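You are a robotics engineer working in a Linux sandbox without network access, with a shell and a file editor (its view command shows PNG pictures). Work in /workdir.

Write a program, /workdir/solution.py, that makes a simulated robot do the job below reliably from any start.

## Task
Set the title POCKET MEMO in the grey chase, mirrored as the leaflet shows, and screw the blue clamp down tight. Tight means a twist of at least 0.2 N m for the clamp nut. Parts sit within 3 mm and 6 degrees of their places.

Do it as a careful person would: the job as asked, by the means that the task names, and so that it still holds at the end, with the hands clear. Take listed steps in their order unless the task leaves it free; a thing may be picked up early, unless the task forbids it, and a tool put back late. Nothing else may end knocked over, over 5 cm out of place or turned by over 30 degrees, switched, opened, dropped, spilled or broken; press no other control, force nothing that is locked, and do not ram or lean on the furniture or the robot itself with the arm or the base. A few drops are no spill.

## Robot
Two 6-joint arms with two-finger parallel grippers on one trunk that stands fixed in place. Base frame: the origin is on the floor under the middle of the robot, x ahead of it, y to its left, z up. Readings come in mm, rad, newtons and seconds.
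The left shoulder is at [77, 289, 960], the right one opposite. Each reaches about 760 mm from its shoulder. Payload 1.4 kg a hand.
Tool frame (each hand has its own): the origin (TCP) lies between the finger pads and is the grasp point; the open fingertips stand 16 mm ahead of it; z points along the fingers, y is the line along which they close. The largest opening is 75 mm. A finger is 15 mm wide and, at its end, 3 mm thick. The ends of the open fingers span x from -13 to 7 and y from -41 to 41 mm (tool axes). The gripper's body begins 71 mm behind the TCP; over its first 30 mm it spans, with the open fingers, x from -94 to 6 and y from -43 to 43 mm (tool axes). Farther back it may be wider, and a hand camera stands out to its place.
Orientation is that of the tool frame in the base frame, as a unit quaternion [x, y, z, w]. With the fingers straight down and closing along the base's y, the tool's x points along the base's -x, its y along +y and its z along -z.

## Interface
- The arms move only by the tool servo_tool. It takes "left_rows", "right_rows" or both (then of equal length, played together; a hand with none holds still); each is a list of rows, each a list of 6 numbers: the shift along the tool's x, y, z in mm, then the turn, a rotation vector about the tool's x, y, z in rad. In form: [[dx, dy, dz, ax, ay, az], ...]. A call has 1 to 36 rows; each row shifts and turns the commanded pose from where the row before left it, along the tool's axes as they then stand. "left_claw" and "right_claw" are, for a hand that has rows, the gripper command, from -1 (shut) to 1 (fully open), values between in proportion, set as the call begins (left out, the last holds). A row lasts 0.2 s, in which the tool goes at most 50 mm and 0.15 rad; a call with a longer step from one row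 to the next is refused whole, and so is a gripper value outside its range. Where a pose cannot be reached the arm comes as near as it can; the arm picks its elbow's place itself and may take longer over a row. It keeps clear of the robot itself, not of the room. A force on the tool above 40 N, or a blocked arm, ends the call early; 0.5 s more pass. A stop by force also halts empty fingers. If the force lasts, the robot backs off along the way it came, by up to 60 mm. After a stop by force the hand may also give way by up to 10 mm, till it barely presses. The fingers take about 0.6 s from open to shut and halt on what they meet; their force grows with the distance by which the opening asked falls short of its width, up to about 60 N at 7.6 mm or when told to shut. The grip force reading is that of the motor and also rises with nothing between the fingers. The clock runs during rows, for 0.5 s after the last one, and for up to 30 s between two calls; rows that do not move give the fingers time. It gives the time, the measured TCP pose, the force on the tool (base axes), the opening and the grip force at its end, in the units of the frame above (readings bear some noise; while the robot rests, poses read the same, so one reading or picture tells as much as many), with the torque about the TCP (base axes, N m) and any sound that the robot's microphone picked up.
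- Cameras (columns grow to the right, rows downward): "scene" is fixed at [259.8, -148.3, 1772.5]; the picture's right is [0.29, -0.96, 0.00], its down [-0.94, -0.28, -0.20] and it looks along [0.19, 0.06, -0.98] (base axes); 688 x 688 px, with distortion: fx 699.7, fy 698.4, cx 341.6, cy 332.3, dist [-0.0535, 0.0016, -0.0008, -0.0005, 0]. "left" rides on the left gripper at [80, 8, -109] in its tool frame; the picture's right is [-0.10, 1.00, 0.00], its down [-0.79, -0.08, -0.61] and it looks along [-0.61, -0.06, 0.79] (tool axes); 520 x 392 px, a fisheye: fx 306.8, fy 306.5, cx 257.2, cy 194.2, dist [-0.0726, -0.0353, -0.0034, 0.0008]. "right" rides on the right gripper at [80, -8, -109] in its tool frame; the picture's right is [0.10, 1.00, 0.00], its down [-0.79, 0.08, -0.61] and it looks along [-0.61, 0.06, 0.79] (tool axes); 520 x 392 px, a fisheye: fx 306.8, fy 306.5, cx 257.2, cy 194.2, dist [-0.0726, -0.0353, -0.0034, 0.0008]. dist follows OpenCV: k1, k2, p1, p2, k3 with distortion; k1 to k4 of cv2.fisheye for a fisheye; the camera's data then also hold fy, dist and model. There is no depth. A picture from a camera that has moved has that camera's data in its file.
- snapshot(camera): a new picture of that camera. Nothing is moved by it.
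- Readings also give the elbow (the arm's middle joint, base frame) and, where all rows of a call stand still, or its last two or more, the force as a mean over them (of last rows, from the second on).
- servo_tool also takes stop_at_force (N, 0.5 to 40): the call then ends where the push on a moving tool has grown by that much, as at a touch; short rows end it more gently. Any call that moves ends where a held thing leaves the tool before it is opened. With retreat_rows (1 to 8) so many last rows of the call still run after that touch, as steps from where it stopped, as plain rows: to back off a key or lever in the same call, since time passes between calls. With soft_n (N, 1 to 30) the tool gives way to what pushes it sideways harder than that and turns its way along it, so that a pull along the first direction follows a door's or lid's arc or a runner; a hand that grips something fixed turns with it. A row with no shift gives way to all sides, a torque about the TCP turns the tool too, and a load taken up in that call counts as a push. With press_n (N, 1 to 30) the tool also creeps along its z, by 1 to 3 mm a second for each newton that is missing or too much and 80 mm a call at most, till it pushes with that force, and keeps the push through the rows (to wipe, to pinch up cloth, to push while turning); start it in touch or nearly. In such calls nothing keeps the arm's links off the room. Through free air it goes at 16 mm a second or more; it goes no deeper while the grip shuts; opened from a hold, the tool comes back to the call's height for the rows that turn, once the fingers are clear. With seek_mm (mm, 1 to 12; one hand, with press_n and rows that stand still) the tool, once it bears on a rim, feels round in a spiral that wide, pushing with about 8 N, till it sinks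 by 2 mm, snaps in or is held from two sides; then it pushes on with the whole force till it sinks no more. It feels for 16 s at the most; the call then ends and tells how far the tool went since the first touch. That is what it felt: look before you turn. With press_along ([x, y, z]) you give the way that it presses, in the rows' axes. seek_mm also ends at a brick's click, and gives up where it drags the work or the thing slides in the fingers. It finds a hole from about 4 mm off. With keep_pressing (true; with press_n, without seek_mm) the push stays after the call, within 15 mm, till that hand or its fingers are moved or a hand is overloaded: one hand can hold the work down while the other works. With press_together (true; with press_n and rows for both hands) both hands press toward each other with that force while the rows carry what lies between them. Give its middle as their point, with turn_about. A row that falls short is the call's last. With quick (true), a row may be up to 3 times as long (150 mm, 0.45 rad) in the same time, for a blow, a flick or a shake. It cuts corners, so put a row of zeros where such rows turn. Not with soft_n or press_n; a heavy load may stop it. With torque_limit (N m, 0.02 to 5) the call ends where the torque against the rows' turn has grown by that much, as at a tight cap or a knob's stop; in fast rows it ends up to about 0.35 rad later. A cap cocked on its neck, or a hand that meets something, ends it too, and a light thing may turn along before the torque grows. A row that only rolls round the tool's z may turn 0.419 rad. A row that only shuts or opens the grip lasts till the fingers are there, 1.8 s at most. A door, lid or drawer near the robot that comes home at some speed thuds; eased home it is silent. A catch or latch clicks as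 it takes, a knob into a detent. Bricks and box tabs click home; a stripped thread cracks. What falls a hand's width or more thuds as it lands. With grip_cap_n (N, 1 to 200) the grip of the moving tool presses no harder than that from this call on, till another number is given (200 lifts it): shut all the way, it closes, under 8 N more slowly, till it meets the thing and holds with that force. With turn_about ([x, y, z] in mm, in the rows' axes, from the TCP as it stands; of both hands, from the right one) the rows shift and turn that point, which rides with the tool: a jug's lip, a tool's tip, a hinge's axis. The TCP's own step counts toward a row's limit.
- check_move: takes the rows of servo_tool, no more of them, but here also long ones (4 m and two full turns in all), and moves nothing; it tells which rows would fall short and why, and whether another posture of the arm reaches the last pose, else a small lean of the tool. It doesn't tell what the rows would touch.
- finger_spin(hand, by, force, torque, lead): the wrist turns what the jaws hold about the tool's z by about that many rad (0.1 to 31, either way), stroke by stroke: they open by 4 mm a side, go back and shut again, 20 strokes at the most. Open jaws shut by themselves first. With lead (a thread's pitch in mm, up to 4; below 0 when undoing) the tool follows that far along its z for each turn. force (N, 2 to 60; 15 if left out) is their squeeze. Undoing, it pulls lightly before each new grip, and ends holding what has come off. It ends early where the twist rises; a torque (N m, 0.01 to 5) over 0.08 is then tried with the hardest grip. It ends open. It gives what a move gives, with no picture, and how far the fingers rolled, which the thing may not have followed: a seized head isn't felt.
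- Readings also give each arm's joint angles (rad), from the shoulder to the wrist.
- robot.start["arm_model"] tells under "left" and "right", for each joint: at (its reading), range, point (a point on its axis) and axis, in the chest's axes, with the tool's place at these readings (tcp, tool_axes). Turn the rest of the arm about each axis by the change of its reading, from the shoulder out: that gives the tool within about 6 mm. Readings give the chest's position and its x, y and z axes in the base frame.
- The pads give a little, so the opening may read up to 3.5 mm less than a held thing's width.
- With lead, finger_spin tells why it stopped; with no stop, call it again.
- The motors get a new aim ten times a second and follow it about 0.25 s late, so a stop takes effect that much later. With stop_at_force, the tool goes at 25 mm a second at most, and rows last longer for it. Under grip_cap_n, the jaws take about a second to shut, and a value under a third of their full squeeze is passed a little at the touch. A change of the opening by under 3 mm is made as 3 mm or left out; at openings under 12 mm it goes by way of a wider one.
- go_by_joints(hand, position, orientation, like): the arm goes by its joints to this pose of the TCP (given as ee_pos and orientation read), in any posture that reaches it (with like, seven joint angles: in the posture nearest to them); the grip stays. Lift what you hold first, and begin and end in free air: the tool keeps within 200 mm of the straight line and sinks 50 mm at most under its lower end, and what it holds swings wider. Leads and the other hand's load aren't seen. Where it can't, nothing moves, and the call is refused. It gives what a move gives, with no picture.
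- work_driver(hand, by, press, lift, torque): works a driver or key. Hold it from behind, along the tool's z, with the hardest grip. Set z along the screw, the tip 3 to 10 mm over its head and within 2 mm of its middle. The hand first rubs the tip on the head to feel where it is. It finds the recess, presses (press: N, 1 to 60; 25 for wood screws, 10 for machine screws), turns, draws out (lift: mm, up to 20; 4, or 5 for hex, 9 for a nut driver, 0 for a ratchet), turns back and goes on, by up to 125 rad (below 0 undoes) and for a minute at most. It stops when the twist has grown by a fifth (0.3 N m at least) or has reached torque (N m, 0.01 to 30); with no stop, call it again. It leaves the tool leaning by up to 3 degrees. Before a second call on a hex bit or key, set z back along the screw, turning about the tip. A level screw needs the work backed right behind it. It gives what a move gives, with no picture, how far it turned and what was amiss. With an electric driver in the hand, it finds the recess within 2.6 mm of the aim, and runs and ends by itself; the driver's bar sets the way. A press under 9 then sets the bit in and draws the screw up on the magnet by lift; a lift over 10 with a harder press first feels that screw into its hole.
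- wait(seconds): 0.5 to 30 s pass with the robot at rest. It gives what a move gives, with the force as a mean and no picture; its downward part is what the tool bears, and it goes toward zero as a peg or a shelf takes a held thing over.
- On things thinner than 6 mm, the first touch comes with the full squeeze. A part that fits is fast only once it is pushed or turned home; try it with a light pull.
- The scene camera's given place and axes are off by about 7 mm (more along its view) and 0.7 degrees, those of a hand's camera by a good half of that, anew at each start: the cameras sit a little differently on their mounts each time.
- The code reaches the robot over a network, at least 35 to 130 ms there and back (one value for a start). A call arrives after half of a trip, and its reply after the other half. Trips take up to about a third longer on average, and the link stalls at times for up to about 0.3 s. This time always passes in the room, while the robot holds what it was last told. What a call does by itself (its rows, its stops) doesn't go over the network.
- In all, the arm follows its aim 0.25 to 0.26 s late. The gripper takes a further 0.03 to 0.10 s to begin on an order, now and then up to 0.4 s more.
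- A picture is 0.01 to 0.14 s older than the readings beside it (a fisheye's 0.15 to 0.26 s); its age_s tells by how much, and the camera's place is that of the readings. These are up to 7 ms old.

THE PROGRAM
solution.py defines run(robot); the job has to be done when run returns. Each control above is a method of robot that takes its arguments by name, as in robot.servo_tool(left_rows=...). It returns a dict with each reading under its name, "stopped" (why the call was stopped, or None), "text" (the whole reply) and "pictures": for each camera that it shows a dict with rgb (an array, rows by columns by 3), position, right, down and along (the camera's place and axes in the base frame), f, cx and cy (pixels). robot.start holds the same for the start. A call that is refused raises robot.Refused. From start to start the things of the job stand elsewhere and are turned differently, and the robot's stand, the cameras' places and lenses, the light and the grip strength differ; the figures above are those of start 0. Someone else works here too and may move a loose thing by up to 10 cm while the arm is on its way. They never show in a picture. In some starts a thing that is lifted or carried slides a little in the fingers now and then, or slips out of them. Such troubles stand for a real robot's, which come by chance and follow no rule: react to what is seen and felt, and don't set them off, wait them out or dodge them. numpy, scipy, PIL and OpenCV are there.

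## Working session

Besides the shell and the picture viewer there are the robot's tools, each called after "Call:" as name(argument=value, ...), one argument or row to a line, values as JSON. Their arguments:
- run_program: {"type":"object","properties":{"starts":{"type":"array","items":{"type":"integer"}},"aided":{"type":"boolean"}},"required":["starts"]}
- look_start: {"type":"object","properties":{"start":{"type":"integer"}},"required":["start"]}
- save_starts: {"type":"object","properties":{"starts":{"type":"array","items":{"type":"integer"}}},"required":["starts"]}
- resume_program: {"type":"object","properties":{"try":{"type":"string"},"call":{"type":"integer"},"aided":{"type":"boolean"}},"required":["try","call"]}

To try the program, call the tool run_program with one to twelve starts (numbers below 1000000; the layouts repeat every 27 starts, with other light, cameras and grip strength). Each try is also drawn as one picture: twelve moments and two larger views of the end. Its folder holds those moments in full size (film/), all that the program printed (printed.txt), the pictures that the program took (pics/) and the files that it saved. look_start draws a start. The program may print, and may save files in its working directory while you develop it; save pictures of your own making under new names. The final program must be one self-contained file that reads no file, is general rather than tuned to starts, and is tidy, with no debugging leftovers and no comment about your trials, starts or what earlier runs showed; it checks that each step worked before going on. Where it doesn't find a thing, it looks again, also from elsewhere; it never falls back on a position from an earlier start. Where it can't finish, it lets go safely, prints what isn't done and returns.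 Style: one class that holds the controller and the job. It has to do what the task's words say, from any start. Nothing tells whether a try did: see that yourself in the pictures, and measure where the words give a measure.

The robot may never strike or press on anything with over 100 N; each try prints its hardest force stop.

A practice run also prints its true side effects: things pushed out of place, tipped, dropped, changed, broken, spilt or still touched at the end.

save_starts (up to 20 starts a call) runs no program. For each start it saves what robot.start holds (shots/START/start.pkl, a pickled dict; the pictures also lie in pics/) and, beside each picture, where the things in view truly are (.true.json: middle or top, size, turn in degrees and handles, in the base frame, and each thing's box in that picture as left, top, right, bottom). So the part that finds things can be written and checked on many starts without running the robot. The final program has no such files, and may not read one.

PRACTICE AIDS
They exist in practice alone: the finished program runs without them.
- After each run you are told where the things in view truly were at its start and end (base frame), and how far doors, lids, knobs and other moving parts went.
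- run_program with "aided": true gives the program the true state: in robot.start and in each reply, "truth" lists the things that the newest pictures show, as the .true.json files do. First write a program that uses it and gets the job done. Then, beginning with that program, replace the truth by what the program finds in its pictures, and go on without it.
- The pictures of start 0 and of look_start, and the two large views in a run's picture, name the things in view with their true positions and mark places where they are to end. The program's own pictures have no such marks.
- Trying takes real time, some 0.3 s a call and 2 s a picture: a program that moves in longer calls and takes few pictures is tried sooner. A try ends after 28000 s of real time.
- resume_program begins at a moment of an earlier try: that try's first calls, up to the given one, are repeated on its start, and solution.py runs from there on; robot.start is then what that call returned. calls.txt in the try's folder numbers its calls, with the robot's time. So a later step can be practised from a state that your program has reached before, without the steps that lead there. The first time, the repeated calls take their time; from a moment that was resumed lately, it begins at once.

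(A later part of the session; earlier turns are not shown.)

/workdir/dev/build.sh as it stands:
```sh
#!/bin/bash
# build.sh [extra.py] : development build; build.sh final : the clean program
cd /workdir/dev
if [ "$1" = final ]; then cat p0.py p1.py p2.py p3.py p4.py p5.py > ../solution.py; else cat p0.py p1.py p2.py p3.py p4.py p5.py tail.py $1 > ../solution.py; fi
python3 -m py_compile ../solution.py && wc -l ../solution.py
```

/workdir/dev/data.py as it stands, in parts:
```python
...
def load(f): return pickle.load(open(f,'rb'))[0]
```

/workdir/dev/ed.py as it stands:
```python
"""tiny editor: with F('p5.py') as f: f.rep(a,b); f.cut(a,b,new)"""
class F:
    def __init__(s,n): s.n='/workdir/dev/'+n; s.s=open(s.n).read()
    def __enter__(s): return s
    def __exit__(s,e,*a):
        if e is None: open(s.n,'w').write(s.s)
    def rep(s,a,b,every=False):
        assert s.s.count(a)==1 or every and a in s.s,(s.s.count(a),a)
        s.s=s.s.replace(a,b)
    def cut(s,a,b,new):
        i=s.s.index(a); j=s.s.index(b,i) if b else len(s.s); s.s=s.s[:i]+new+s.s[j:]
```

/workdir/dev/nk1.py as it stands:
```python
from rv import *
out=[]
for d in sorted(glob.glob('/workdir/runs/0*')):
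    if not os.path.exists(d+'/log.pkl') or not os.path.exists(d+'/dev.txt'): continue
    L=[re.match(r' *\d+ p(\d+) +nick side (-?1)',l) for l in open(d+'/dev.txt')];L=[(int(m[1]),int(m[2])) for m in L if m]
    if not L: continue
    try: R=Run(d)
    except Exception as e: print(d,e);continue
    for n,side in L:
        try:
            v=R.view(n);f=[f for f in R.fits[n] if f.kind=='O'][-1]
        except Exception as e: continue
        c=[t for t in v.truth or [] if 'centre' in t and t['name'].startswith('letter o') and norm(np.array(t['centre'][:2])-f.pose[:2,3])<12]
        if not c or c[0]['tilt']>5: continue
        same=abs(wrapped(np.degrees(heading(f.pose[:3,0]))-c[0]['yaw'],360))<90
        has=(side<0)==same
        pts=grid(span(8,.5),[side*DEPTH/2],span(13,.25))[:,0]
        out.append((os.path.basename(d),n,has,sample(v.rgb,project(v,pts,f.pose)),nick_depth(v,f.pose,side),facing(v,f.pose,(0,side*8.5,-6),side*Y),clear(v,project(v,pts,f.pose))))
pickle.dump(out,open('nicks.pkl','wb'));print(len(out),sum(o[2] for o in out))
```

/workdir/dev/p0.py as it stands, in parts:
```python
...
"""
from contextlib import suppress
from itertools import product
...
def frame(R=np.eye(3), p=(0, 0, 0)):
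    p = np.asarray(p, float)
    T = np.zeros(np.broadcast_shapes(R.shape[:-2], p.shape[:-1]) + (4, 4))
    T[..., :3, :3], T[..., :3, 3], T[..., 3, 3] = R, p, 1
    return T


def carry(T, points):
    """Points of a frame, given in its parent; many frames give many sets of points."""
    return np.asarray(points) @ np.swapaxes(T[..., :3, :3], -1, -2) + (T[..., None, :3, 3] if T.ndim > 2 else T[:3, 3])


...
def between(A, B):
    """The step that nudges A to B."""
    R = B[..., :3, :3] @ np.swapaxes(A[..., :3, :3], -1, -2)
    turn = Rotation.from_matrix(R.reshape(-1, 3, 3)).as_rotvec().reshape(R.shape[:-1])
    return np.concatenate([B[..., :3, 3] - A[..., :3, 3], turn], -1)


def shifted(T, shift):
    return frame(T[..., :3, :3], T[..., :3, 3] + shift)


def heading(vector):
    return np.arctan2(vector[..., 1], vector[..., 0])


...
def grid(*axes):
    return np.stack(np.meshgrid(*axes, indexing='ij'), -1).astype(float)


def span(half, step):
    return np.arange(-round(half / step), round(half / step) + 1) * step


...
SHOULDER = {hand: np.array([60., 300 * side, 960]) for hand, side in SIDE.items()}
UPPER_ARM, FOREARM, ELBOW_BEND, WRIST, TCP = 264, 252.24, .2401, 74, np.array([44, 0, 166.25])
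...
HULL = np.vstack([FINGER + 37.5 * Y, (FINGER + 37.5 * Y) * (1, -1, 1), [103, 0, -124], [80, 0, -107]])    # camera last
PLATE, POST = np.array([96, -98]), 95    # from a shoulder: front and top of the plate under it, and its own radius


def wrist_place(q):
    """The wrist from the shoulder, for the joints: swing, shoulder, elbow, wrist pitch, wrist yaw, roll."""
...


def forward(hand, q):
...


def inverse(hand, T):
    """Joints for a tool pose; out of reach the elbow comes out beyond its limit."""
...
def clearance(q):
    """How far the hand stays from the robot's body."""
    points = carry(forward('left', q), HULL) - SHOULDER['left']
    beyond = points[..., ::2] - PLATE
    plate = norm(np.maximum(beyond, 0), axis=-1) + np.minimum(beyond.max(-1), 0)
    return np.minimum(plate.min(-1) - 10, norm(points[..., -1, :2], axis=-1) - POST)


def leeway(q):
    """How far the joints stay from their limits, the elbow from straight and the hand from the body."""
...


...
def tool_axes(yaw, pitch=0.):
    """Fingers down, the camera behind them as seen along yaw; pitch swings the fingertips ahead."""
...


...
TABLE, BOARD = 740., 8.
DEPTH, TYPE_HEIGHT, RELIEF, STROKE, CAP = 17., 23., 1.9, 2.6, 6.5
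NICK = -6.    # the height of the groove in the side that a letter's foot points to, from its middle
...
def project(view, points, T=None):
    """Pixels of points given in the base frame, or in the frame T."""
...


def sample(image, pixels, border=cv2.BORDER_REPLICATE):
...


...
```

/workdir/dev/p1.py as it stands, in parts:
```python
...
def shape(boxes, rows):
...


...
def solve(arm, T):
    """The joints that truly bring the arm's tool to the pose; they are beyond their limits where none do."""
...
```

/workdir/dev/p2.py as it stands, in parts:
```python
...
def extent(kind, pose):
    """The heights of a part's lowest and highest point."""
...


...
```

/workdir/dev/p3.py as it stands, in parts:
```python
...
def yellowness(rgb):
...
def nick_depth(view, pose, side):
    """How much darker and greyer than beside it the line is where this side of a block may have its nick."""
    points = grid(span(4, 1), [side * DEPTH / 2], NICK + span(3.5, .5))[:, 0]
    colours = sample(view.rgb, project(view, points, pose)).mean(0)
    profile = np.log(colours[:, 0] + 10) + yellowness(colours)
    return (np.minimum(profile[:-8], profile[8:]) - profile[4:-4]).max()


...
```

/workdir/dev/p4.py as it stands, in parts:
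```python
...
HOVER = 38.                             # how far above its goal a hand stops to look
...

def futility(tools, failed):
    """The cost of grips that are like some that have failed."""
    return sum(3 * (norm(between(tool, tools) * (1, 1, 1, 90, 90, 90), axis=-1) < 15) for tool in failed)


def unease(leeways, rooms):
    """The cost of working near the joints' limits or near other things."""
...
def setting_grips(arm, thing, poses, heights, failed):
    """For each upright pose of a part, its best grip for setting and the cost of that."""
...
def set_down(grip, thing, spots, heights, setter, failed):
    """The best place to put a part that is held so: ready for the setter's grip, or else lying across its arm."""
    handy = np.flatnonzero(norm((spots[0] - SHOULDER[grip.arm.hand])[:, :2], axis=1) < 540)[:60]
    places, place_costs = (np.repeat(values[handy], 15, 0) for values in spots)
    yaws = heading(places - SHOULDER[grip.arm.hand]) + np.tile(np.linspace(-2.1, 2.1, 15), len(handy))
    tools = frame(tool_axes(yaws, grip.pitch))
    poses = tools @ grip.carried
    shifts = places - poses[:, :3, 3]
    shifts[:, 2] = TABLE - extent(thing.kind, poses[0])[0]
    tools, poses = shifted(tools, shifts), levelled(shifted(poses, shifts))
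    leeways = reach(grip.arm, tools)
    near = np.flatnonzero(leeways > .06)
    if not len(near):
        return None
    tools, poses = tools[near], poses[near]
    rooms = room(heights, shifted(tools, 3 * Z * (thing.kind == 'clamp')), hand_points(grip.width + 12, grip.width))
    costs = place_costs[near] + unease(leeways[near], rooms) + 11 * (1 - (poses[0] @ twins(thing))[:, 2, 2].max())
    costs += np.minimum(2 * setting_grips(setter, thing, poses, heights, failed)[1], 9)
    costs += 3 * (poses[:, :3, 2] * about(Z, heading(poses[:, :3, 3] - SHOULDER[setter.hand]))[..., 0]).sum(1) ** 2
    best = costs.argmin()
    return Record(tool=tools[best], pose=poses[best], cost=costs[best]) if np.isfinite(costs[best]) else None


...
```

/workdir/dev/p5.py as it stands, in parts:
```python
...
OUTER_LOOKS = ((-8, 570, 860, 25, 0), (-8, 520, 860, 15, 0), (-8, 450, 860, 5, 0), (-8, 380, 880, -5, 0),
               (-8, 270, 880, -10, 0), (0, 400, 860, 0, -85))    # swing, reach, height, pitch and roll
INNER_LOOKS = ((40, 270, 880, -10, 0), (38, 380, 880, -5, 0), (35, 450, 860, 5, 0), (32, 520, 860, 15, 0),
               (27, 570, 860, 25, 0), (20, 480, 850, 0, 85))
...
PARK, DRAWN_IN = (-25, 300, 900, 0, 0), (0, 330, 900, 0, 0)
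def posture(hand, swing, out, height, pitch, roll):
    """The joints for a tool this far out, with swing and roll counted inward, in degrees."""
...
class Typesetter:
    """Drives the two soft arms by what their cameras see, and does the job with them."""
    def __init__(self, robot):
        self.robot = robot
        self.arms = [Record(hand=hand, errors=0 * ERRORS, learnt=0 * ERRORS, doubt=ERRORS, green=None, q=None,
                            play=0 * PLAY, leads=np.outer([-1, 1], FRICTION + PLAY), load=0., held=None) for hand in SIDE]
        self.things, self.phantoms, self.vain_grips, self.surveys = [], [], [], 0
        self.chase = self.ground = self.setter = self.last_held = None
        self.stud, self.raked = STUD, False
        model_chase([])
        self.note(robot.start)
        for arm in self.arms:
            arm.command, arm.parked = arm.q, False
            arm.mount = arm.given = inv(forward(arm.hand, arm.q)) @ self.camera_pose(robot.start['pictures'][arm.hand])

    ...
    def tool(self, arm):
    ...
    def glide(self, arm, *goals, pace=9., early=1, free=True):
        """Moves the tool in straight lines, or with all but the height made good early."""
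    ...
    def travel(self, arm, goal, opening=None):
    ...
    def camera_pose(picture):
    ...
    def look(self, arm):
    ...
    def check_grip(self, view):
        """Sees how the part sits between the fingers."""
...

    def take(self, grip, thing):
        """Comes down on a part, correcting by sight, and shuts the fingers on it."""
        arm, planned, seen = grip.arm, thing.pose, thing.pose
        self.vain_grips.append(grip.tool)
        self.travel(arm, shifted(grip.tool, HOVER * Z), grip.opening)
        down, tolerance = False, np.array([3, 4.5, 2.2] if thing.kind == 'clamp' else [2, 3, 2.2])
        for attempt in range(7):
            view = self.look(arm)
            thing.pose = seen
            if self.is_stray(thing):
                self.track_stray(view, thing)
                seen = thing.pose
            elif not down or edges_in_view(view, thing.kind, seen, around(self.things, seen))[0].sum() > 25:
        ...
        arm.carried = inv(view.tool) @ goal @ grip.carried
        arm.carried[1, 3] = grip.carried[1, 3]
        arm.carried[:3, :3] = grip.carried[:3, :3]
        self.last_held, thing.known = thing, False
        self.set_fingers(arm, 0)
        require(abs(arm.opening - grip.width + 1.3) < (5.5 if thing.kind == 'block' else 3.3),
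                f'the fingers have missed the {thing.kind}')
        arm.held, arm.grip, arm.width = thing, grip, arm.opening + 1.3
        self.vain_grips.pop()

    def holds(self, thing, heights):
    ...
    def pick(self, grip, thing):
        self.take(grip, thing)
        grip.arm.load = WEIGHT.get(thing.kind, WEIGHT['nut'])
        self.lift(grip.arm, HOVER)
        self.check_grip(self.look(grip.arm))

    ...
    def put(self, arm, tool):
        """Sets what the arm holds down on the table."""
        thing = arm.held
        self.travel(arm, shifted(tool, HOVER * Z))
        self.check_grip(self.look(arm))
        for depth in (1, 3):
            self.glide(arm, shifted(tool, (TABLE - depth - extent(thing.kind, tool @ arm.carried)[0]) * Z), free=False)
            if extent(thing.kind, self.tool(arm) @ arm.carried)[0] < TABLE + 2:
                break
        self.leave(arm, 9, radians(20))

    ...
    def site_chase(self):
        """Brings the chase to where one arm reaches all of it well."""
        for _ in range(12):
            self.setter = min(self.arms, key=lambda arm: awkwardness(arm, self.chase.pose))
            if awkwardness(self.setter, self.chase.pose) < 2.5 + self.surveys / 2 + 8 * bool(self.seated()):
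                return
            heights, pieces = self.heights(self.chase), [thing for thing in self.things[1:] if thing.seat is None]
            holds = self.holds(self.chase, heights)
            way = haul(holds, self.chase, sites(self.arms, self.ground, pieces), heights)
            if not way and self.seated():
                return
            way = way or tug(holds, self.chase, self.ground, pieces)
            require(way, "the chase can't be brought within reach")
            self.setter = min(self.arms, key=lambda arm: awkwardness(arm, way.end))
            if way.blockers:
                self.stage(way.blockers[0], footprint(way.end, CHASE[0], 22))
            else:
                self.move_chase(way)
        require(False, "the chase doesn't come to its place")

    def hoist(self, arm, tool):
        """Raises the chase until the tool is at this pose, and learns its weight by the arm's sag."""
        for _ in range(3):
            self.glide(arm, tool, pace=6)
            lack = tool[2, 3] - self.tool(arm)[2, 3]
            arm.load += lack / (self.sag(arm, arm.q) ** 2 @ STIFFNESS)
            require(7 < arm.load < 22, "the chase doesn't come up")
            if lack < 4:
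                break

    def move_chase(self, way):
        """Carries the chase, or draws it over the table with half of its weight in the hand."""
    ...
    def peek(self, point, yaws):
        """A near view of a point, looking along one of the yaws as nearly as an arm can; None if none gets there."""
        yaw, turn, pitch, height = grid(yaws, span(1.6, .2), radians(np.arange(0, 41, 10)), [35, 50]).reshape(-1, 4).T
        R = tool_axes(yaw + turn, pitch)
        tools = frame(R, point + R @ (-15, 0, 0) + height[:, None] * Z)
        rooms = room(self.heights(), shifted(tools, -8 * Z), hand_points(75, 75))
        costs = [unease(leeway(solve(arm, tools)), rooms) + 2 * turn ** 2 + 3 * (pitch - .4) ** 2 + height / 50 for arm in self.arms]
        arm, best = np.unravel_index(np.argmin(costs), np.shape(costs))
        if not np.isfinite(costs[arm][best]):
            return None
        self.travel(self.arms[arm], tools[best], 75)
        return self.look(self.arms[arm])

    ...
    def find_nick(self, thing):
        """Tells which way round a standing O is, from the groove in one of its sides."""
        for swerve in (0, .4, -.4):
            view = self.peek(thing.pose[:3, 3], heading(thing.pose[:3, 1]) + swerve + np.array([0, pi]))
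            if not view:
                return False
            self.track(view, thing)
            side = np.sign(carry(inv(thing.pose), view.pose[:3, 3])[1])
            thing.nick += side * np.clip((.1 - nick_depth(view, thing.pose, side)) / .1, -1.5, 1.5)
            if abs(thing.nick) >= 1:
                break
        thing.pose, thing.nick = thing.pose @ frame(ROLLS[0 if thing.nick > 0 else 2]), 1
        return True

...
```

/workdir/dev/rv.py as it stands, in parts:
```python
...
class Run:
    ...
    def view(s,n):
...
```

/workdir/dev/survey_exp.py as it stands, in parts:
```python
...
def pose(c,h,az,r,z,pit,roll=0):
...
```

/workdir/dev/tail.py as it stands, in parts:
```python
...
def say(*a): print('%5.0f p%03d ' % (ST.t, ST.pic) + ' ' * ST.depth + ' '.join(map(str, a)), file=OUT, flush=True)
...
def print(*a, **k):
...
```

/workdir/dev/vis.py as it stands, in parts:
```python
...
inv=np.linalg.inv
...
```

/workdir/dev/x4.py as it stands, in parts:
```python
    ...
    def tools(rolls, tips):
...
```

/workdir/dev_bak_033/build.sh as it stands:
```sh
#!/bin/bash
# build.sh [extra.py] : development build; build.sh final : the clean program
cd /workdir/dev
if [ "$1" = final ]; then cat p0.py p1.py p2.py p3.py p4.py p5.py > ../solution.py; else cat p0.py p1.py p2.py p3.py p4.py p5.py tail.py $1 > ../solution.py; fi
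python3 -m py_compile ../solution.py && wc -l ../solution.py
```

View /workdir/v/r.png

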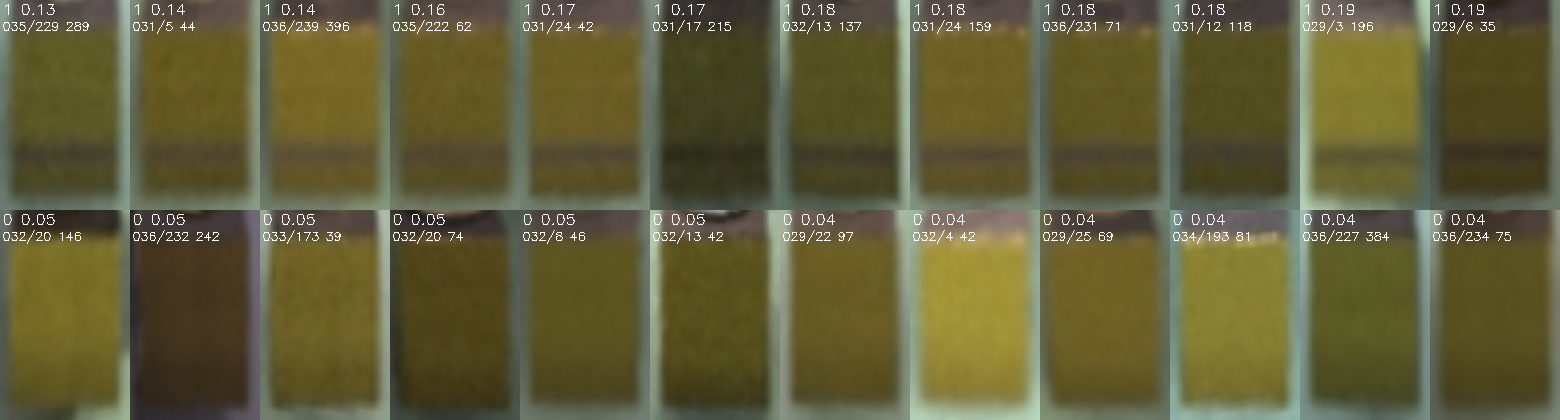

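```bash
cd /workdir/dev; python3 - <<'E'
from ed import F
with F('p3.py') as f:
    f.rep('''    """How much darker and greyer than beside it the line is where this side of a block may have its nick."""
    points = grid(span(4, 1), [side * DEPTH / 2], NICK + span(3.5, .5))[:, 0]
    colours = sample(view.rgb, project(view, points, pose)).mean(0)
    profile = np.log(colours[:, 0] + 10) + yellowness(colours)
    return (np.minimum(profile[:-8], profile[8:]) - profile[4:-4]).max()
''','''    """How much the line where this side of a block may have its nick differs in colour from both its neighbours."""
    points = grid(span(4, .5), [side * DEPTH / 2], NICK + span(3.5, .25))[:, 0]
    profile = np.log(sample(view.rgb, project(view, points, pose)).mean(0) + 10)
    return np.sqrt(((profile[:-16] - profile[8:-8]) * (profile[16:] - profile[8:-8])).sum(1).max(initial=0))
''')
with F('p5.py') as f:
    f.rep("np.clip((.1 - nick_depth(view, thing.pose, side)) / .1, -1.5, 1.5)","np.clip((.1 - nick_depth(view, thing.pose, side)) / .06, -1.5, 1.5)")
E
python3 nk1.py; python3 nk2.py | head -1
cat > q1.py <<'E'
from rv import *
import json
d='/workdir/runs/040_start257/pics/'
def cam(n):
    j=json.load(open(d+n+'.json'));return Typesetter.camera_pose(j),j
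C0,j=cam('000_left');print(j.keys())
R=Run('041_start257');arm=R.surveys[-1][5][0]
for n in ('742_left','899_left','1132_left'):
    T=cam(n)[0]@inv(arm.given);q=inverse('left',T);q2=inverse('left',shifted(T,-40*Z))
    print(n,T[:3,3],T[:3,2],q,q2,leeway(q),leeway(q2),wrist_place(q2)+SHOULDER['left'])
    print(carry(shifted(T,-40*Z),HULL).round())
E
python3 q1.py | head -30; python3 -c "
import cv2,numpy as np
cv2.imwrite('/workdir/v/r.png',np.hstack([cv2.resize(cv2.imread('/workdir/runs/040_start257/film/10_1301s.png'),(700,700)),cv2.resize(cv2.imread('/workdir/runs/040_start257/pics/899_left.png'),(928,700))]))"
```

```text
145 82
m_old nick low [0.17 0.18 0.19 0.19 0.2  0.22 0.23 0.23] plain high [0.01 0.02 0.02 0.02 0.03 0.03 0.04 0.07]
dict_keys(['position', 'right', 'down', 'along', 'f', 'cx', 'cy', 'fy', 'dist', 'model', 'age_s'])
742_left [ 317.92 -163.99  802.12] [ 0.61  0.01 -0.79] [-1.32  1.02  1.29  0.65  0.64 -1.9 ] [-1.32  1.11  1.29  0.56  0.64 -1.9 ] 0.10982214316542355 0.10982214316542355 [ 181.11 -164.75  866.31]
[[ 332. -204.  752.]
 [ 321. -204.  744.]
 [ 315. -209.  776.]
 [ 288. -208.  755.]
 [ 291. -225.  806.]
 [ 237. -224.  763.]
 [ 280. -225.  821.]
 [ 200. -224.  759.]
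 [ 332. -124.  753.]
 [ 322. -124.  745.]
 [ 315. -120.  777.]
 [ 288. -119.  756.]
 [ 292. -104.  807.]
 [ 238. -103.  765.]
 [ 280. -104.  822.]
 [ 201. -103.  760.]
 [ 323. -166.  923.]
 [ 315. -166.  896.]]
899_left [ 313.54 -164.52  798.73] [ 0.62  0.   -0.79] [-1.32  1.02  1.3   0.64  0.64 -1.89] [-1.32  1.11  1.29  0.55  0.64 -1.89] 0.07839702856700229 0.07839702856700229 [ 176.6  -164.58  862.76]
[[ 327. -205.  749.]
 [ 317. -204.  741.]
 [ 310. -209.  772.]
 [ 283. -209.  751.]
 [ 287. -225.  802.]
 [ 233. -224.  760.]
 [ 275. -225.  817.]
 [ 196. -224.  755.]
 [ 328. -125.  750.]
```

View /workdir/v/r.png

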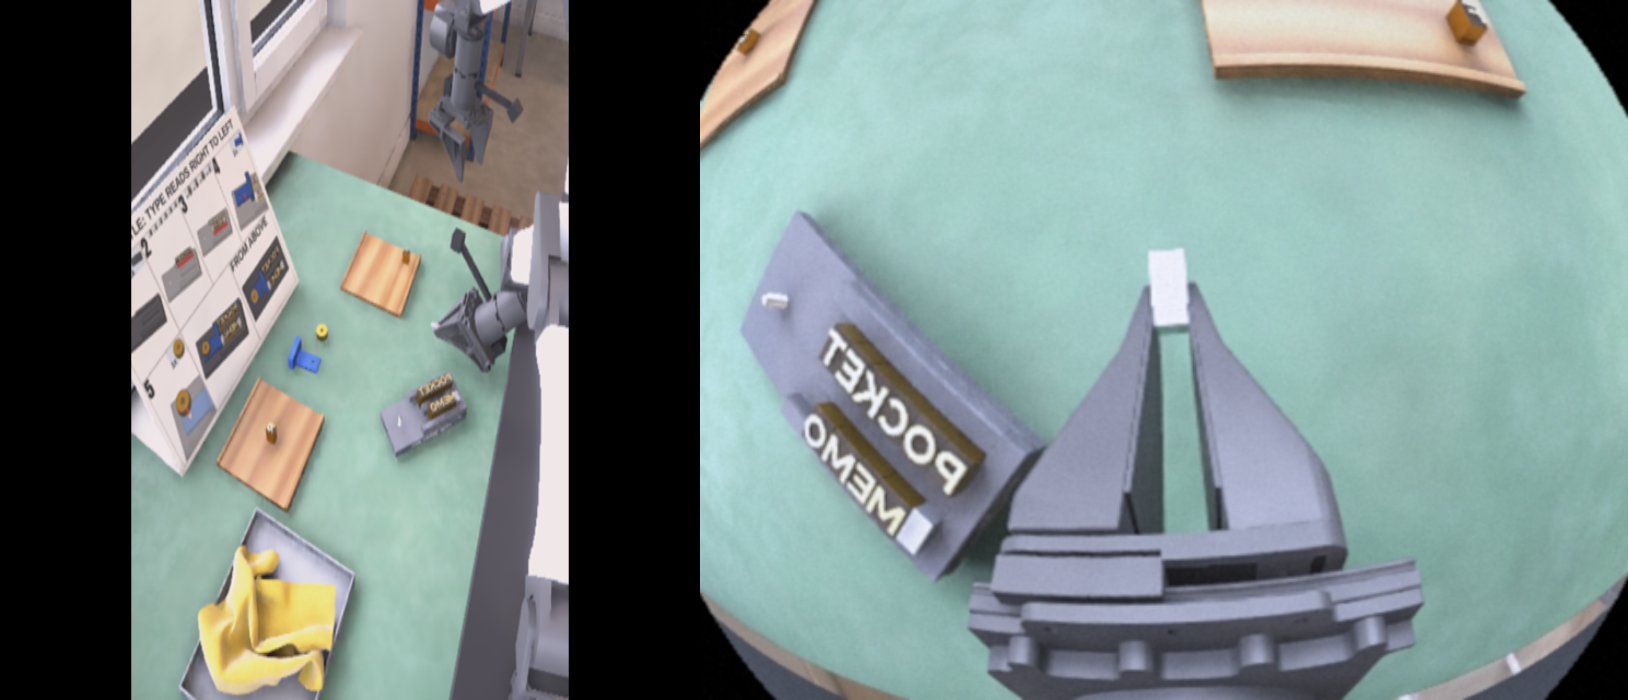

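```bash
cd /workdir/dev; cat > x8.py <<'E'

def DEV(me):
    rng = np.random.default_rng(1); arm = me.arms[0]; out = []
    def check(q):
        T = forward('left', q); A = forward('left', arm.command); via = forward('left', np.r_[q[0] * .5, q[1] - .3, q[2:]])
        path = np.stack([A, via, shifted(T, (40, 0, 50)), T])
        return me.robot.check_move(left_rows=between(np.eye(4), inv(path[:-1]) @ path[1:]).tolist())['text']
    say(check(np.array([-1.32, 1.02, 1.3, .64, .64, -1.89])))
    say(check(np.array([-1.32, 1.11, 1.29, .55, .64, -1.89])))
    while len(out) < 500:
        T = frame(tool_axes(rng.uniform(-pi, pi), rng.uniform(-.7, .9)), (rng.uniform(230, 420), rng.uniform(-250, 450), rng.uniform(755, 800)))
        q = inverse('left', T); w = wrist_place(q) + SHOULDER['left']
        if leeway(q) > .03 and w[0] < 235: out.append((q, check(q)))
    pickle.dump(out, open('wrist.pkl', 'wb'))
E
./build.sh x8.py
```

```text
2332 ../solution.py
```

Call:
run_program(
  starts=[257],
  aided=true,
)

```text
start 257: the program ran to its end; ended at 0 s after 1 calls; force stops 0; side effects: none; picture: runs/042_start257/film.png
truly, at the start (base frame, mm): type chase middle [462.0, -72.0, 755.0], turned -105.0 degrees; letter p block middle [380.0, -115.0, 752.0], turned 74.0 degrees; letter o block middle [639.0, -135.0, 752.0], turned -101.0 degrees; letter c block middle [307.0, -149.0, 752.0], turned -137.0 degrees; letter k block middle [462.0, 65.0, 752.0], turned 53.0 degrees; letter e block middle [288.0, 59.0, 752.0], turned 112.0 degrees; letter t block middle [409.0, 111.0, 752.0], turned -137.0 degrees; type spacer middle [619.0, 204.0, 758.0], turned -5.0 degrees; letter m block middle [578.0, -154.0, 752.0], turned -137.0 degrees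; letter e block middle [351.0, -192.0, 752.0], turned 23.0 degrees; letter m block middle [632.0, -198.0, 752.0], turned 88.0 degrees; letter o block middle [512.0, 90.0, 760.0], turned -107.0 degrees; type spacer middle [402.0, 54.0, 750.0], turned -24.0 degrees; line clamp middle [580.0, -20.0, 750.0], turned 6.0 degrees; clamp nut middle [570.0, -81.0, 746.0], turned -46.0 degrees; letter f block middle [447.0, -318.0, 760.0], turned -90.0 degrees
truly, at the end (base frame, mm): type chase middle [462.0, -72.0, 755.0], turned -105.0 degrees; letter p block middle [380.0, -115.0, 752.0], turned 74.0 degrees; letter o block middle [639.0, -135.0, 752.0], turned -101.0 degrees; letter c block middle [307.0, -149.0, 752.0], turned -137.0 degrees; letter k block middle [462.0, 65.0, 752.0], turned 53.0 degrees; letter e block middle [288.0, 59.0, 752.0], turned 112.0 degrees; letter t block middle [409.0, 111.0, 752.0], turned -137.0 degrees; type spacer middle [619.0, 204.0, 758.0], turned -5.0 degrees; letter m block middle [578.0, -154.0, 752.0], turned -137.0 degrees; letter e block middle [351.0, -192.0, 752.0], turned 23.0 degrees; letter m block middle [632.0, -198.0, 752.0], turned 88.0 degrees; letter o block middle [512.0, 90.0, 760.0], turned -107.0 degrees; type spacer middle [402.0, 54.0, 750.0], turned -24.0 degrees; line clamp middle [580.0, -20.0, 750.0], turned 6.0 degrees; clamp nut middle [570.0, -81.0, 746.0], turned -46.0 degrees; letter f block middle [447.0, -318.0, 760.0], turned -90.0 degrees
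```

```bash
cd /workdir/dev; cp ../final_038.py ../solution.py; cat ../runs/042_start257/dev.txt | cut -c1-600; python3 - <<'E'
import pickle,re,collections
D=pickle.load(open('/workdir/runs/042_start257/wrist.pkl','rb'))
for t,n in collections.Counter(re.sub(r'-?\d+\.?\d*','#',t)[:400] for q,t in D).most_common(12): print(n,repr(t))
E
```

```text
    0 p000 Traceback (most recent call last):
  File "solution.py", line 2307, in run
    try: DEV(me)
         ~~~^^^^
  File "solution.py", line 2326, in DEV
    say(check(np.array([-1.32, 1.02, 1.3, .64, .64, -1.89])))
        ~~~~~^^^^^^^^^^^^^^^^^^^^^^^^^^^^^^^^^^^^^^^^^^^^^^^
  File "solution.py", line 2325, in check
    return me.robot.check_move(left_rows=between(np.eye(4), inv(path[:-1]) @ path[1:]).tolist())['text']
           ~~~~~~~~~~~~~~~~~~~^^^^^^^^^^^^^^^^^^^^^^^^^^^^^^^^^^^^^^^^^^^^^^^^^^^^^^^^^^^^^^^^^^
  File "solution.py", line 2258, in f
    r = getattr(s.r, name)(**k); ST.n += 1; ST.t = r.get('clock', ST.t); ST.last = r if 'clock' in r else ST.last
                                                                                                          ^^^^^^^
AttributeError: 'types.SimpleNamespace' object has no attribute 'last'

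    0 p000 END real 0 s cpu 1 calls 1 [array([[ -8., -22., -16., -10., -10., -13.],
       [  8.,  22.,  16.,  10.,  10.,  13.]]), array([[ -8., -22., -16., -10., -10., -13.],
       [  8.,  22.,  16.,  10.,  10.,  13.]])]Traceback (most recent call last):
  File "<stdin>", line 2, in <module>
FileNotFoundError: [Errno 2] No such file or directory: '/workdir/runs/042_start257/wrist.pkl'
```

```bash
cd /workdir/dev; sed -i "s/; ST.last = r if 'clock' in r else ST.last/; ST.last = r if 'clock' in r else getattr(ST, 'last', None)/" tail.py; ./build.sh x8.py
```

```text
2332 ../solution.py
```

Call:
run_program(
  starts=[257],
  aided=true,
)

```text
start 257: the program ran to its end; ended at 67 s after 502 calls; force stops 0; side effects: none; picture: runs/043_start257/film.png
truly, at the start (base frame, mm): type chase middle [462.0, -72.0, 755.0], turned -105.0 degrees; letter p block middle [380.0, -115.0, 752.0], turned 74.0 degrees; letter o block middle [639.0, -135.0, 752.0], turned -101.0 degrees; letter c block middle [307.0, -149.0, 752.0], turned -137.0 degrees; letter k block middle [462.0, 65.0, 752.0], turned 53.0 degrees; letter e block middle [288.0, 59.0, 752.0], turned 112.0 degrees; letter t block middle [409.0, 111.0, 752.0], turned -137.0 degrees; type spacer middle [619.0, 204.0, 758.0], turned -5.0 degrees; letter m block middle [578.0, -154.0, 752.0], turned -137.0 degrees; letter e block middle [351.0, -192.0, 752.0], turned 23.0 degrees; letter m block middle [632.0, -198.0, 752.0], turned 88.0 degrees; letter o block middle [512.0, 90.0, 760.0], turned -107.0 degrees; type spacer middle [402.0, 54.0, 750.0], turned -24.0 degrees; line clamp middle [580.0, -20.0, 750.0], turned 6.0 degrees; clamp nut middle [570.0, -81.0, 746.0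], turned -46.0 degrees; letter f block middle [447.0, -318.0, 760.0], turned -90.0 degrees
truly, at the end (base frame, mm): type chase middle [462.0, -72.0, 755.0], turned -105.0 degrees; letter p block middle [380.0, -115.0, 752.0], turned 74.0 degrees; letter o block middle [639.0, -135.0, 752.0], turned -101.0 degrees; letter c block middle [307.0, -149.0, 752.0], turned -137.0 degrees; letter k block middle [462.0, 65.0, 752.0], turned 53.0 degrees; letter e block middle [288.0, 59.0, 752.0], turned 112.0 degrees; letter t block middle [409.0, 111.0, 752.0], turned -137.0 degrees; type spacer middle [619.0, 204.0, 758.0], turned -5.0 degrees; letter m block middle [578.0, -154.0, 752.0], turned -137.0 degrees; letter e block middle [351.0, -192.0, 752.0], turned 23.0 degrees; letter m block middle [632.0, -198.0, 752.0], turned 88.0 degrees; letter o block middle [512.0, 90.0, 760.0], turned -107.0 degrees; type spacer middle [402.0, 54.0, 750.0], turned -24.0 degrees; line clamp middle [580.0, -20.0, 750.0], turned 6.0 degrees; clamp nut middle [570.0, -81.0, 746.0], turned -46.0 degrees; letter f block middle [447.0, -318.0, 760.0], turned -90.0 degrees
```

```bash
cd /workdir/dev; cp ../final_038.py ../solution.py; cat ../runs/043_start257/dev.txt | cut -c1-600; python3 - <<'E'
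import pickle,re,collections
D=pickle.load(open('/workdir/runs/043_start257/wrist.pkl','rb'))
for t,n in collections.Counter(re.sub(r'-?\d+\.?\d*','#',t)[:400] for q,t in D).most_common(12): print(n,repr(t))
E
```

```text
    0 p000 left hand would fall short: row 1 (row 1: joint 4 at its end (1 is at the shoulder); short by 185.0 mm and 1.815 rad; another posture of the arm reaches the last pose)
    0 p000 left hand would fall short: row 1, 3 (row 1: joint 4 at its end (1 is at the shoulder); short by 181.0 mm and 1.658 rad; no clear posture reaches the last pose from here; it does with the tool turned by [-0.14, 0.192, -0.105] rad about the base axes)
    0 p000 END real 97 s cpu 30 calls 502 [array([[ -8., -22., -16., -10., -10., -13.],
       [  8.,  22.,  16.,  10.,  10.,  13.]]), array([[ -8., -22., -16., -10., -10., -13.],
       [  8.,  22.,  16.,  10.,  10.,  13.]])]
360 'every row is in reach'
52 'left hand would fall short: row # (row #: joint # at its end (# is at the shoulder); short by # mm and # rad; another posture of the arm reaches the last pose)'
49 'left hand would fall short: row #, #, # (row #: joint # at its end (# is at the shoulder); short by # mm and # rad; another posture of the arm reaches the last pose)'
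22 'left hand would fall short: row #, # (row #: the arm would meet the other arm; short by # mm and # rad; another posture of the arm reaches the last pose)'
8 'left hand would fall short: row #, # (row #: joint # at its end (# is at the shoulder); short by # mm and # rad; another posture of the arm reaches the last pose)'
6 'left hand would fall short: row # (row #: the arm would meet the other arm; short by # mm and # rad; another posture of the arm reaches the last pose)'
2 "left hand would fall short: row # (row #: the arm would meet the robot's body; short by # mm and # rad; no clear posture reaches the last pose from here; it does with the tool turned by [#, #, #] rad about the base axes)"
1 'left hand would fall short: row #, # (row #: joint # at its end (# is at the shoulder); short by # mm and # rad; no clear posture reaches the last pose from here; it does with the tool turned by [#, #, #] rad about the base axes)'
```

```bash
cd /workdir/dev; cat > q2.py <<'E'
from rv import *
D=pickle.load(open('/workdir/runs/043_start257/wrist.pkl','rb'))
Q=np.array([q for q,t in D]+[[-1.32, 1.02, 1.3, .64, .64, -1.89],[-1.32, 1.11, 1.29, .55, .64, -1.89]]);bad=np.array(['no clear' in t for q,t in D]+[False,True])
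W=wrist_place(Q)
def dist(p):
    b=p[...,::2]-PLATE;return norm(np.maximum(b,0),axis=-1)+np.minimum(b.max(-1),0)
T=forward('left',Q)
for name,p in (('wrist',W),('mid',(W+carry(T,[[-44,0,-100]])[:,0]-SHOULDER['left'])/2)):
    d=dist(p);o=np.argsort(d)[:22];print(name,[(int(d[i]),'BAD' if bad[i] else '') for i in o],'bad',d[bad],'share<45',(d<45).mean())
print((W+SHOULDER['left'])[bad],Q[bad],clearance(Q[bad]))
E
python3 q2.py
```

```text
wrist [(23, 'BAD'), (25, 'BAD'), (27, 'BAD'), (28, 'BAD'), (31, ''), (32, ''), (32, ''), (34, ''), (36, ''), (36, ''), (37, ''), (37, ''), (38, ''), (38, ''), (39, ''), (39, ''), (40, ''), (40, ''), (40, ''), (41, ''), (42, ''), (42, '')] bad [27.97 25.71 28.83 23.34] share<45 0.05179282868525897
mid [(41, ''), (42, ''), (42, ''), (43, 'BAD'), (45, ''), (45, 'BAD'), (46, ''), (47, 'BAD'), (47, ''), (47, ''), (48, ''), (49, 'BAD'), (49, ''), (50, ''), (50, ''), (51, ''), (51, ''), (51, ''), (52, ''), (52, ''), (52, ''), (52, '')] bad [47.52 45.66 49.46 43.61] share<45 0.00796812749003984
[[ 183.97  -78.92  862.38]
 [ 181.2    -7.72  867.07]
 [ 184.83 -135.55  855.5 ]
 [ 179.19 -165.25  864.6 ]] [[-1.25  0.89  1.78  0.35  0.63 -1.78]
 [-1.2   0.71  2.18 -0.02  0.62 -2.01]
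 [-1.29  1.07  1.42  0.59  0.69 -1.67]
 [-1.32  1.11  1.29  0.55  0.64 -1.89]] [26.05 34.26 28.93 32.93]
```

```bash
cd /workdir/dev; python3 - <<'E'
from ed import F
with F('p0.py') as f:
    f.rep("from contextlib import suppress","from contextlib import contextmanager, suppress")
    f.rep('''    """How far the hand stays from the robot's body."""
    points = carry(forward('left', q), HULL) - SHOULDER['left']
    beyond = points[..., ::2] - PLATE
    plate = norm(np.maximum(beyond, 0), axis=-1) + np.minimum(beyond.max(-1), 0)
    return np.minimum(plate.min(-1) - 10, norm(points[..., -1, :2], axis=-1) - POST)
''','''    """How far the hand and the wrist stay from the robot's body."""
    points = carry(forward('left', q), np.vstack([-TCP, HULL])) - SHOULDER['left']
    beyond = points[..., ::2] - PLATE
    plate = norm(np.maximum(beyond, 0), axis=-1) + np.minimum(beyond.max(-1), 0)
    return np.minimum.reduce([plate[..., 0] - WRIST_RADIUS, plate.min(-1) - 10, norm(points[..., -1, :2], axis=-1) - POST])
''')
    f.rep("PLATE, POST = np.array([96, -98]), 95    # from a shoulder: front and top of the plate under it, and its own radius\n",
          "PLATE, POST = np.array([96, -98]), 95    # from a shoulder: front and top of the plate under it, and its own radius\nWRIST_RADIUS = 24\n")
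with F('p4.py') as f:
    f.rep('''def futility(tools, failed):
    """The cost of grips that are like some that have failed."""
    return sum(3 * (norm(between(tool, tools) * (1, 1, 1, 90, 90, 90), axis=-1) < 15) for tool in failed)
''','''def futility(tools, failed, radius=15):
    """The cost of tool poses that are like some that have failed."""
    return sum(3 * (norm(between(tool, tools) * (1, 1, 1, 90, 90, 90), axis=-1) < radius) for tool in failed)
''')
    f.rep("    costs += np.minimum(2 * setting_grips(setter, thing, poses, heights, failed)[1], 9)\n",
          "    costs += np.minimum(2 * setting_grips(setter, thing, poses, heights, failed)[1], 9) + futility(tools, failed, 70)\n")
with F('p5.py') as f:
    f.rep('''        self.things, self.phantoms, self.vain_grips, self.surveys = [], [], [], 0
''','''        self.things, self.phantoms, self.failed, self.peeks, self.surveys = [], [], [], [], 0
''')
    f.rep('''    def take(self, grip, thing):
        """Comes down on a part, correcting by sight, and shuts the fingers on it."""
        arm, planned, seen = grip.arm, thing.pose, thing.pose
        self.vain_grips.append(grip.tool)
''','''    @contextmanager
    def trying(self, tool):
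        """Remembers this pose of the tool if what is done there goes wrong, so that others are preferred."""
        self.failed.append(tool)
        yield
        self.failed.pop()

    def take(self, grip, thing):
        """Comes down on a part, correcting by sight, and shuts the fingers on it."""
        arm, planned, seen = grip.arm, thing.pose, thing.pose
''')
    f.rep("        self.vain_grips.pop()\n","")
    f.rep('''        self.take(grip, thing)
        grip.arm.load''','''        with self.trying(grip.tool):
            self.take(grip, thing)
        grip.arm.load''')
    f.rep('''        self.travel(arm, shifted(tool, HOVER * Z))
        self.check_grip(self.look(arm))
        for depth in (1, 3):
            self.glide(arm, shifted(tool, (TABLE - depth - extent(thing.kind, tool @ arm.carried)[0]) * Z), free=False)
            if extent(thing.kind, self.tool(arm) @ arm.carried)[0] < TABLE + 2:
                break
''','''        with self.trying(tool):
            self.travel(arm, shifted(tool, HOVER * Z))
            self.check_grip(self.look(arm))
            for depth in (1, 3):
                self.glide(arm, shifted(tool, (TABLE - depth - extent(thing.kind, tool @ arm.carried)[0]) * Z), free=False)
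                if extent(thing.kind, self.tool(arm) @ arm.carried)[0] < TABLE + 2:
                    break
''')
    f.rep('''                self.move_chase(way)
''','''                with self.trying(way.grip.tool):
                    self.move_chase(way)
''')
    f.rep('''        """A near view of a point, looking along one of the yaws as nearly as an arm can; None if none gets there."""''',
          '''        """A new near view of a point, looking along one of the yaws as nearly as an arm can; None if none gets there."""''')
    f.rep('''        costs = [unease(leeway(solve(arm, tools)), rooms) + 2 * turn ** 2 + 3 * (pitch - .4) ** 2 + height / 50 for arm in self.arms]
        arm, best = np.unravel_index(np.argmin(costs), np.shape(costs))
        if not np.isfinite(costs[arm][best]):
            return None
''','''        costs = np.array([unease(leeway(solve(arm, tools)), rooms) for arm in self.arms])
        costs += 2 * turn ** 2 + 3 * (pitch - .4) ** 2 + height / 50 + futility(tools, self.peeks, 25)
        arm, best = np.unravel_index(costs.argmin(), costs.shape)
        if not np.isfinite(costs[arm, best]):
            return None
        self.peeks.append(tools[best])
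''')
    f.rep('''        for swerve in (0, .4, -.4):
            view = self.peek(thing.pose[:3, 3], heading(thing.pose[:3, 1]) + swerve + np.array([0, pi]))
''','''        for _ in range(3):
            view = self.peek(thing.pose[:3, 3], heading(thing.pose[:3, 1]) + np.array([0, pi]))
''')
E
sed -i 's/self\.vain_grips/self.failed/g' p5.py; grep -n "vain_grips" *.py | cut -c1-100; python3 - <<'E'
import os;os.chdir('/workdir/dev')
from rv import *
D=pickle.load(open('/workdir/runs/043_start257/wrist.pkl','rb'))
Q=np.array([q for q,t in D]+[[-1.32, 1.11, 1.29, .55, .64, -1.89]]);bad=np.array(['no clear' in t for q,t in D]+[True])
print(leeway(Q)[bad],(leeway(Q)>.03).mean(),leeway(Q[0]),[leeway(posture('left',*l)).round(2) for l in OUTER_LOOKS+INNER_LOOKS+(PARK,DRAWN_IN)])
E
cat x7.py; cat tplan.py | head -30
```

```text
tplan.py:7:        ground.chase=s.chase;s.vain_grips=[];s.phantoms=[]
[-0.09 -0.11 -0.09 -0.12] 0.9401197604790419 0.10935981393242969 [np.float64(0.05), np.float64(0.07), np.float64(0.19), np.float64(0.28), np.float64(0.41), np.float64(0.51), np.float64(0.34), np.float64(0.28), np.float64(0.19), np.float64(0.07), np.float64(0.05), np.float64(0.15), np.float64(0.48), np.float64(0.44)]

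ATTEMPTS = 13
_hover = Typesetter.hover
def faulty_hover(s, arm, place, tolerance):
    if not hasattr(ST, 'drops'):
        ST.rng = np.random.default_rng(int(abs(s.robot.start['left_ee_pos'][0] * 10 + s.robot.start['right_ee_pos'][1] * 70)))
        ST.drops = {12, 13}
    k = len(s.seated())
    _hover(s, arm, place, tolerance)
    if k in ST.drops:
        ST.drops.discard(k)
        if k < 12: s.steer(arm, np.add(place, (ST.rng.uniform(0, 14), 0, ST.rng.uniform(12, 32))), pace=9)
        else: s.steer(arm, np.add(place, (*ST.rng.uniform(-7, 7, 2), ST.rng.uniform(25, 55))), pace=9)
        say('FAULT drop', arm.held.kind)
        s.set_fingers(arm, 40); s.set_fingers(arm, 0)
        s.sight(arm)
Typesetter.hover = faulty_hover
wrap('rake', before=lambda s, t: t.kind)
"""plans the whole job on surveyed layouts, with perfect execution"""
from rv import *
import time,resource
class Dry(Typesetter):
    def __init__(s,things,ground,arms):
        s.things,s.ground,s.arms,s.chase,s.surveys,s.todo,s.out=things,ground,arms,things[0],1,list(seats()),[]
        ground.chase=s.chase;s.vain_grips=[];s.phantoms=[]
        for a in arms: a.held=None
    def pick(s,g,t): a=g.arm;a.held,a.carried,a.grip,a.width=t,g.carried,g,g.width;s.out.append('%s%s%s'%(t.kind[:2],g.arm.hand[0],'%.0f'%g.cost if hasattr(g,'cost') else '!'))
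    def put(s,a,tool): a.held.pose=rested(a.held.kind,levelled(tool@a.carried),[TABLE]);a.held=None
    def move_chase(s,w):
        g=w.grip;s.chase.pose=w.end;s.out.append('CHASE%s(soft %.1f lift %d)'%(g.arm.hand[0],softness(g.arm,solve(g.arm,w.tools[0])),w.lift))
    def find_nick(s,t): t.nick=1;return True
    def identify(s,t): t.kind=next(k for k in 'POCKETM' if sum(x.kind==k for x in s.things)<STOCK[k]);s.out.append('id')
    def go(s):
        s.site_chase()
        for kind,seat in s.todo:
            t=s.fetch(kind);t.seat=seat;t.pose=s.chase.pose@seat;s.setter.held=None
def layouts():
    out={}
    for f in []:
        n=int(f.split('start')[1].split('/')[0])%27
        if int(f[14:17])>=16:
            L=pickle.load(open(f,'rb'));S=[l for l in L if l[0]=='survey']
            if S: out[n]=S[0][3],Record(**{k:np.float32(x) if getattr(x,'dtype',0)==np.float16 else x for k,x in vars(S[0][4]).items()}),S[0][5]
    for f in sorted(glob.glob('/workdir/runs/0*/ov.pkl')):
        n=int(f.split('start')[1].split('/')[0])%27
        if n in (2,9,21):
            V,T,tr,_=pickle.load(open(f,'rb'));s=Dry.__new__(Dry);s.things,s.chase,s.phantoms=[],None,[];[setattr(v,'ground',None) for v in V];s.find_all(V,[])
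            out[n]=s.things,s.ground,[Record(hand=a.hand,errors=a.errors) for a in {v.arm.hand:v.arm for v in V}.values()]
```

```bash
cd /workdir/dev; sed -i 's/s.vain_grips=\[\]/s.failed=[];s.peeks=[]/' tplan.py; sed -n 30,60p tplan.py; python3 - <<'E'
import pickle,numpy as np
D=pickle.load(open('/workdir/dev/nicks.pkl','rb'));print(np.sort([d[5] for d in D]).round(2)[:20])
E
(timeout 550 python3 tplan.py $(seq 0 13) | cut -c1-230) & (timeout 550 python3 tplan.py $(seq 14 26) | cut -c1-230); wait
```

```text
            out[n]=s.things,s.ground,[Record(hand=a.hand,errors=a.errors) for a in {v.arm.hand:v.arm for v in V}.values()]
    for f in sorted(glob.glob('maps/*.pkl')):
        m=pickle.load(open(f,'rb'));n=int(f.split('start')[1][:-4])%27
        if int(f[5:8])>=16:
            d='/workdir/runs/'+f[5:-4];S=[l for l in pickle.load(open(d+'/log.pkl','rb')) if l[0]=='survey'][0]
            out[n]=S[3],chart(np.float32(m['hues']),m['seen'],m['boards'],S[3]),S[5]
    pickle.dump(out,open('plans.pkl','wb'))
if __name__=='__main__':
    if 'new' in sys.argv: layouts()
    for n,l in sorted(pickle.load(open('plans.pkl','rb')).items()):
        if any(a.isdigit() for a in sys.argv) and str(n) not in sys.argv: continue
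        d=Dry(*l);t=time.time()
        try: d.go()
        except RuntimeError as e: d.out.append('FAIL '+str(e))
        print(n,len(d.things),'%.0fs'%(time.time()-t),' '.join(d.out),'%dMB'%(resource.getrusage(0).ru_maxrss/1024),flush=True)
[0.43 0.73 0.79 0.79 0.86 0.87 0.9  0.91 0.91 0.92 0.94 1.01 1.04 1.07
 1.09 1.13 1.14 1.15 1.15 1.16]Traceback (most recent call last):
  File "/workdir/dev/tplan.py", line 39, in <module>
    for n,l in sorted(pickle.load(open('plans.pkl','rb')).items()):
                                  ~~~~^^^^^^^^^^^^^^^^^^
FileNotFoundError: [Errno 2] No such file or directory: 'plans.pkl'
Traceback (most recent call last):
  File "/workdir/dev/tplan.py", line 39, in <module>
    for n,l in sorted(pickle.load(open('plans.pkl','rb')).items()):
                                  ~~~~^^^^^^^^^^^^^^^^^^
FileNotFoundError: [Errno 2] No such file or directory: 'plans.pkl'
```

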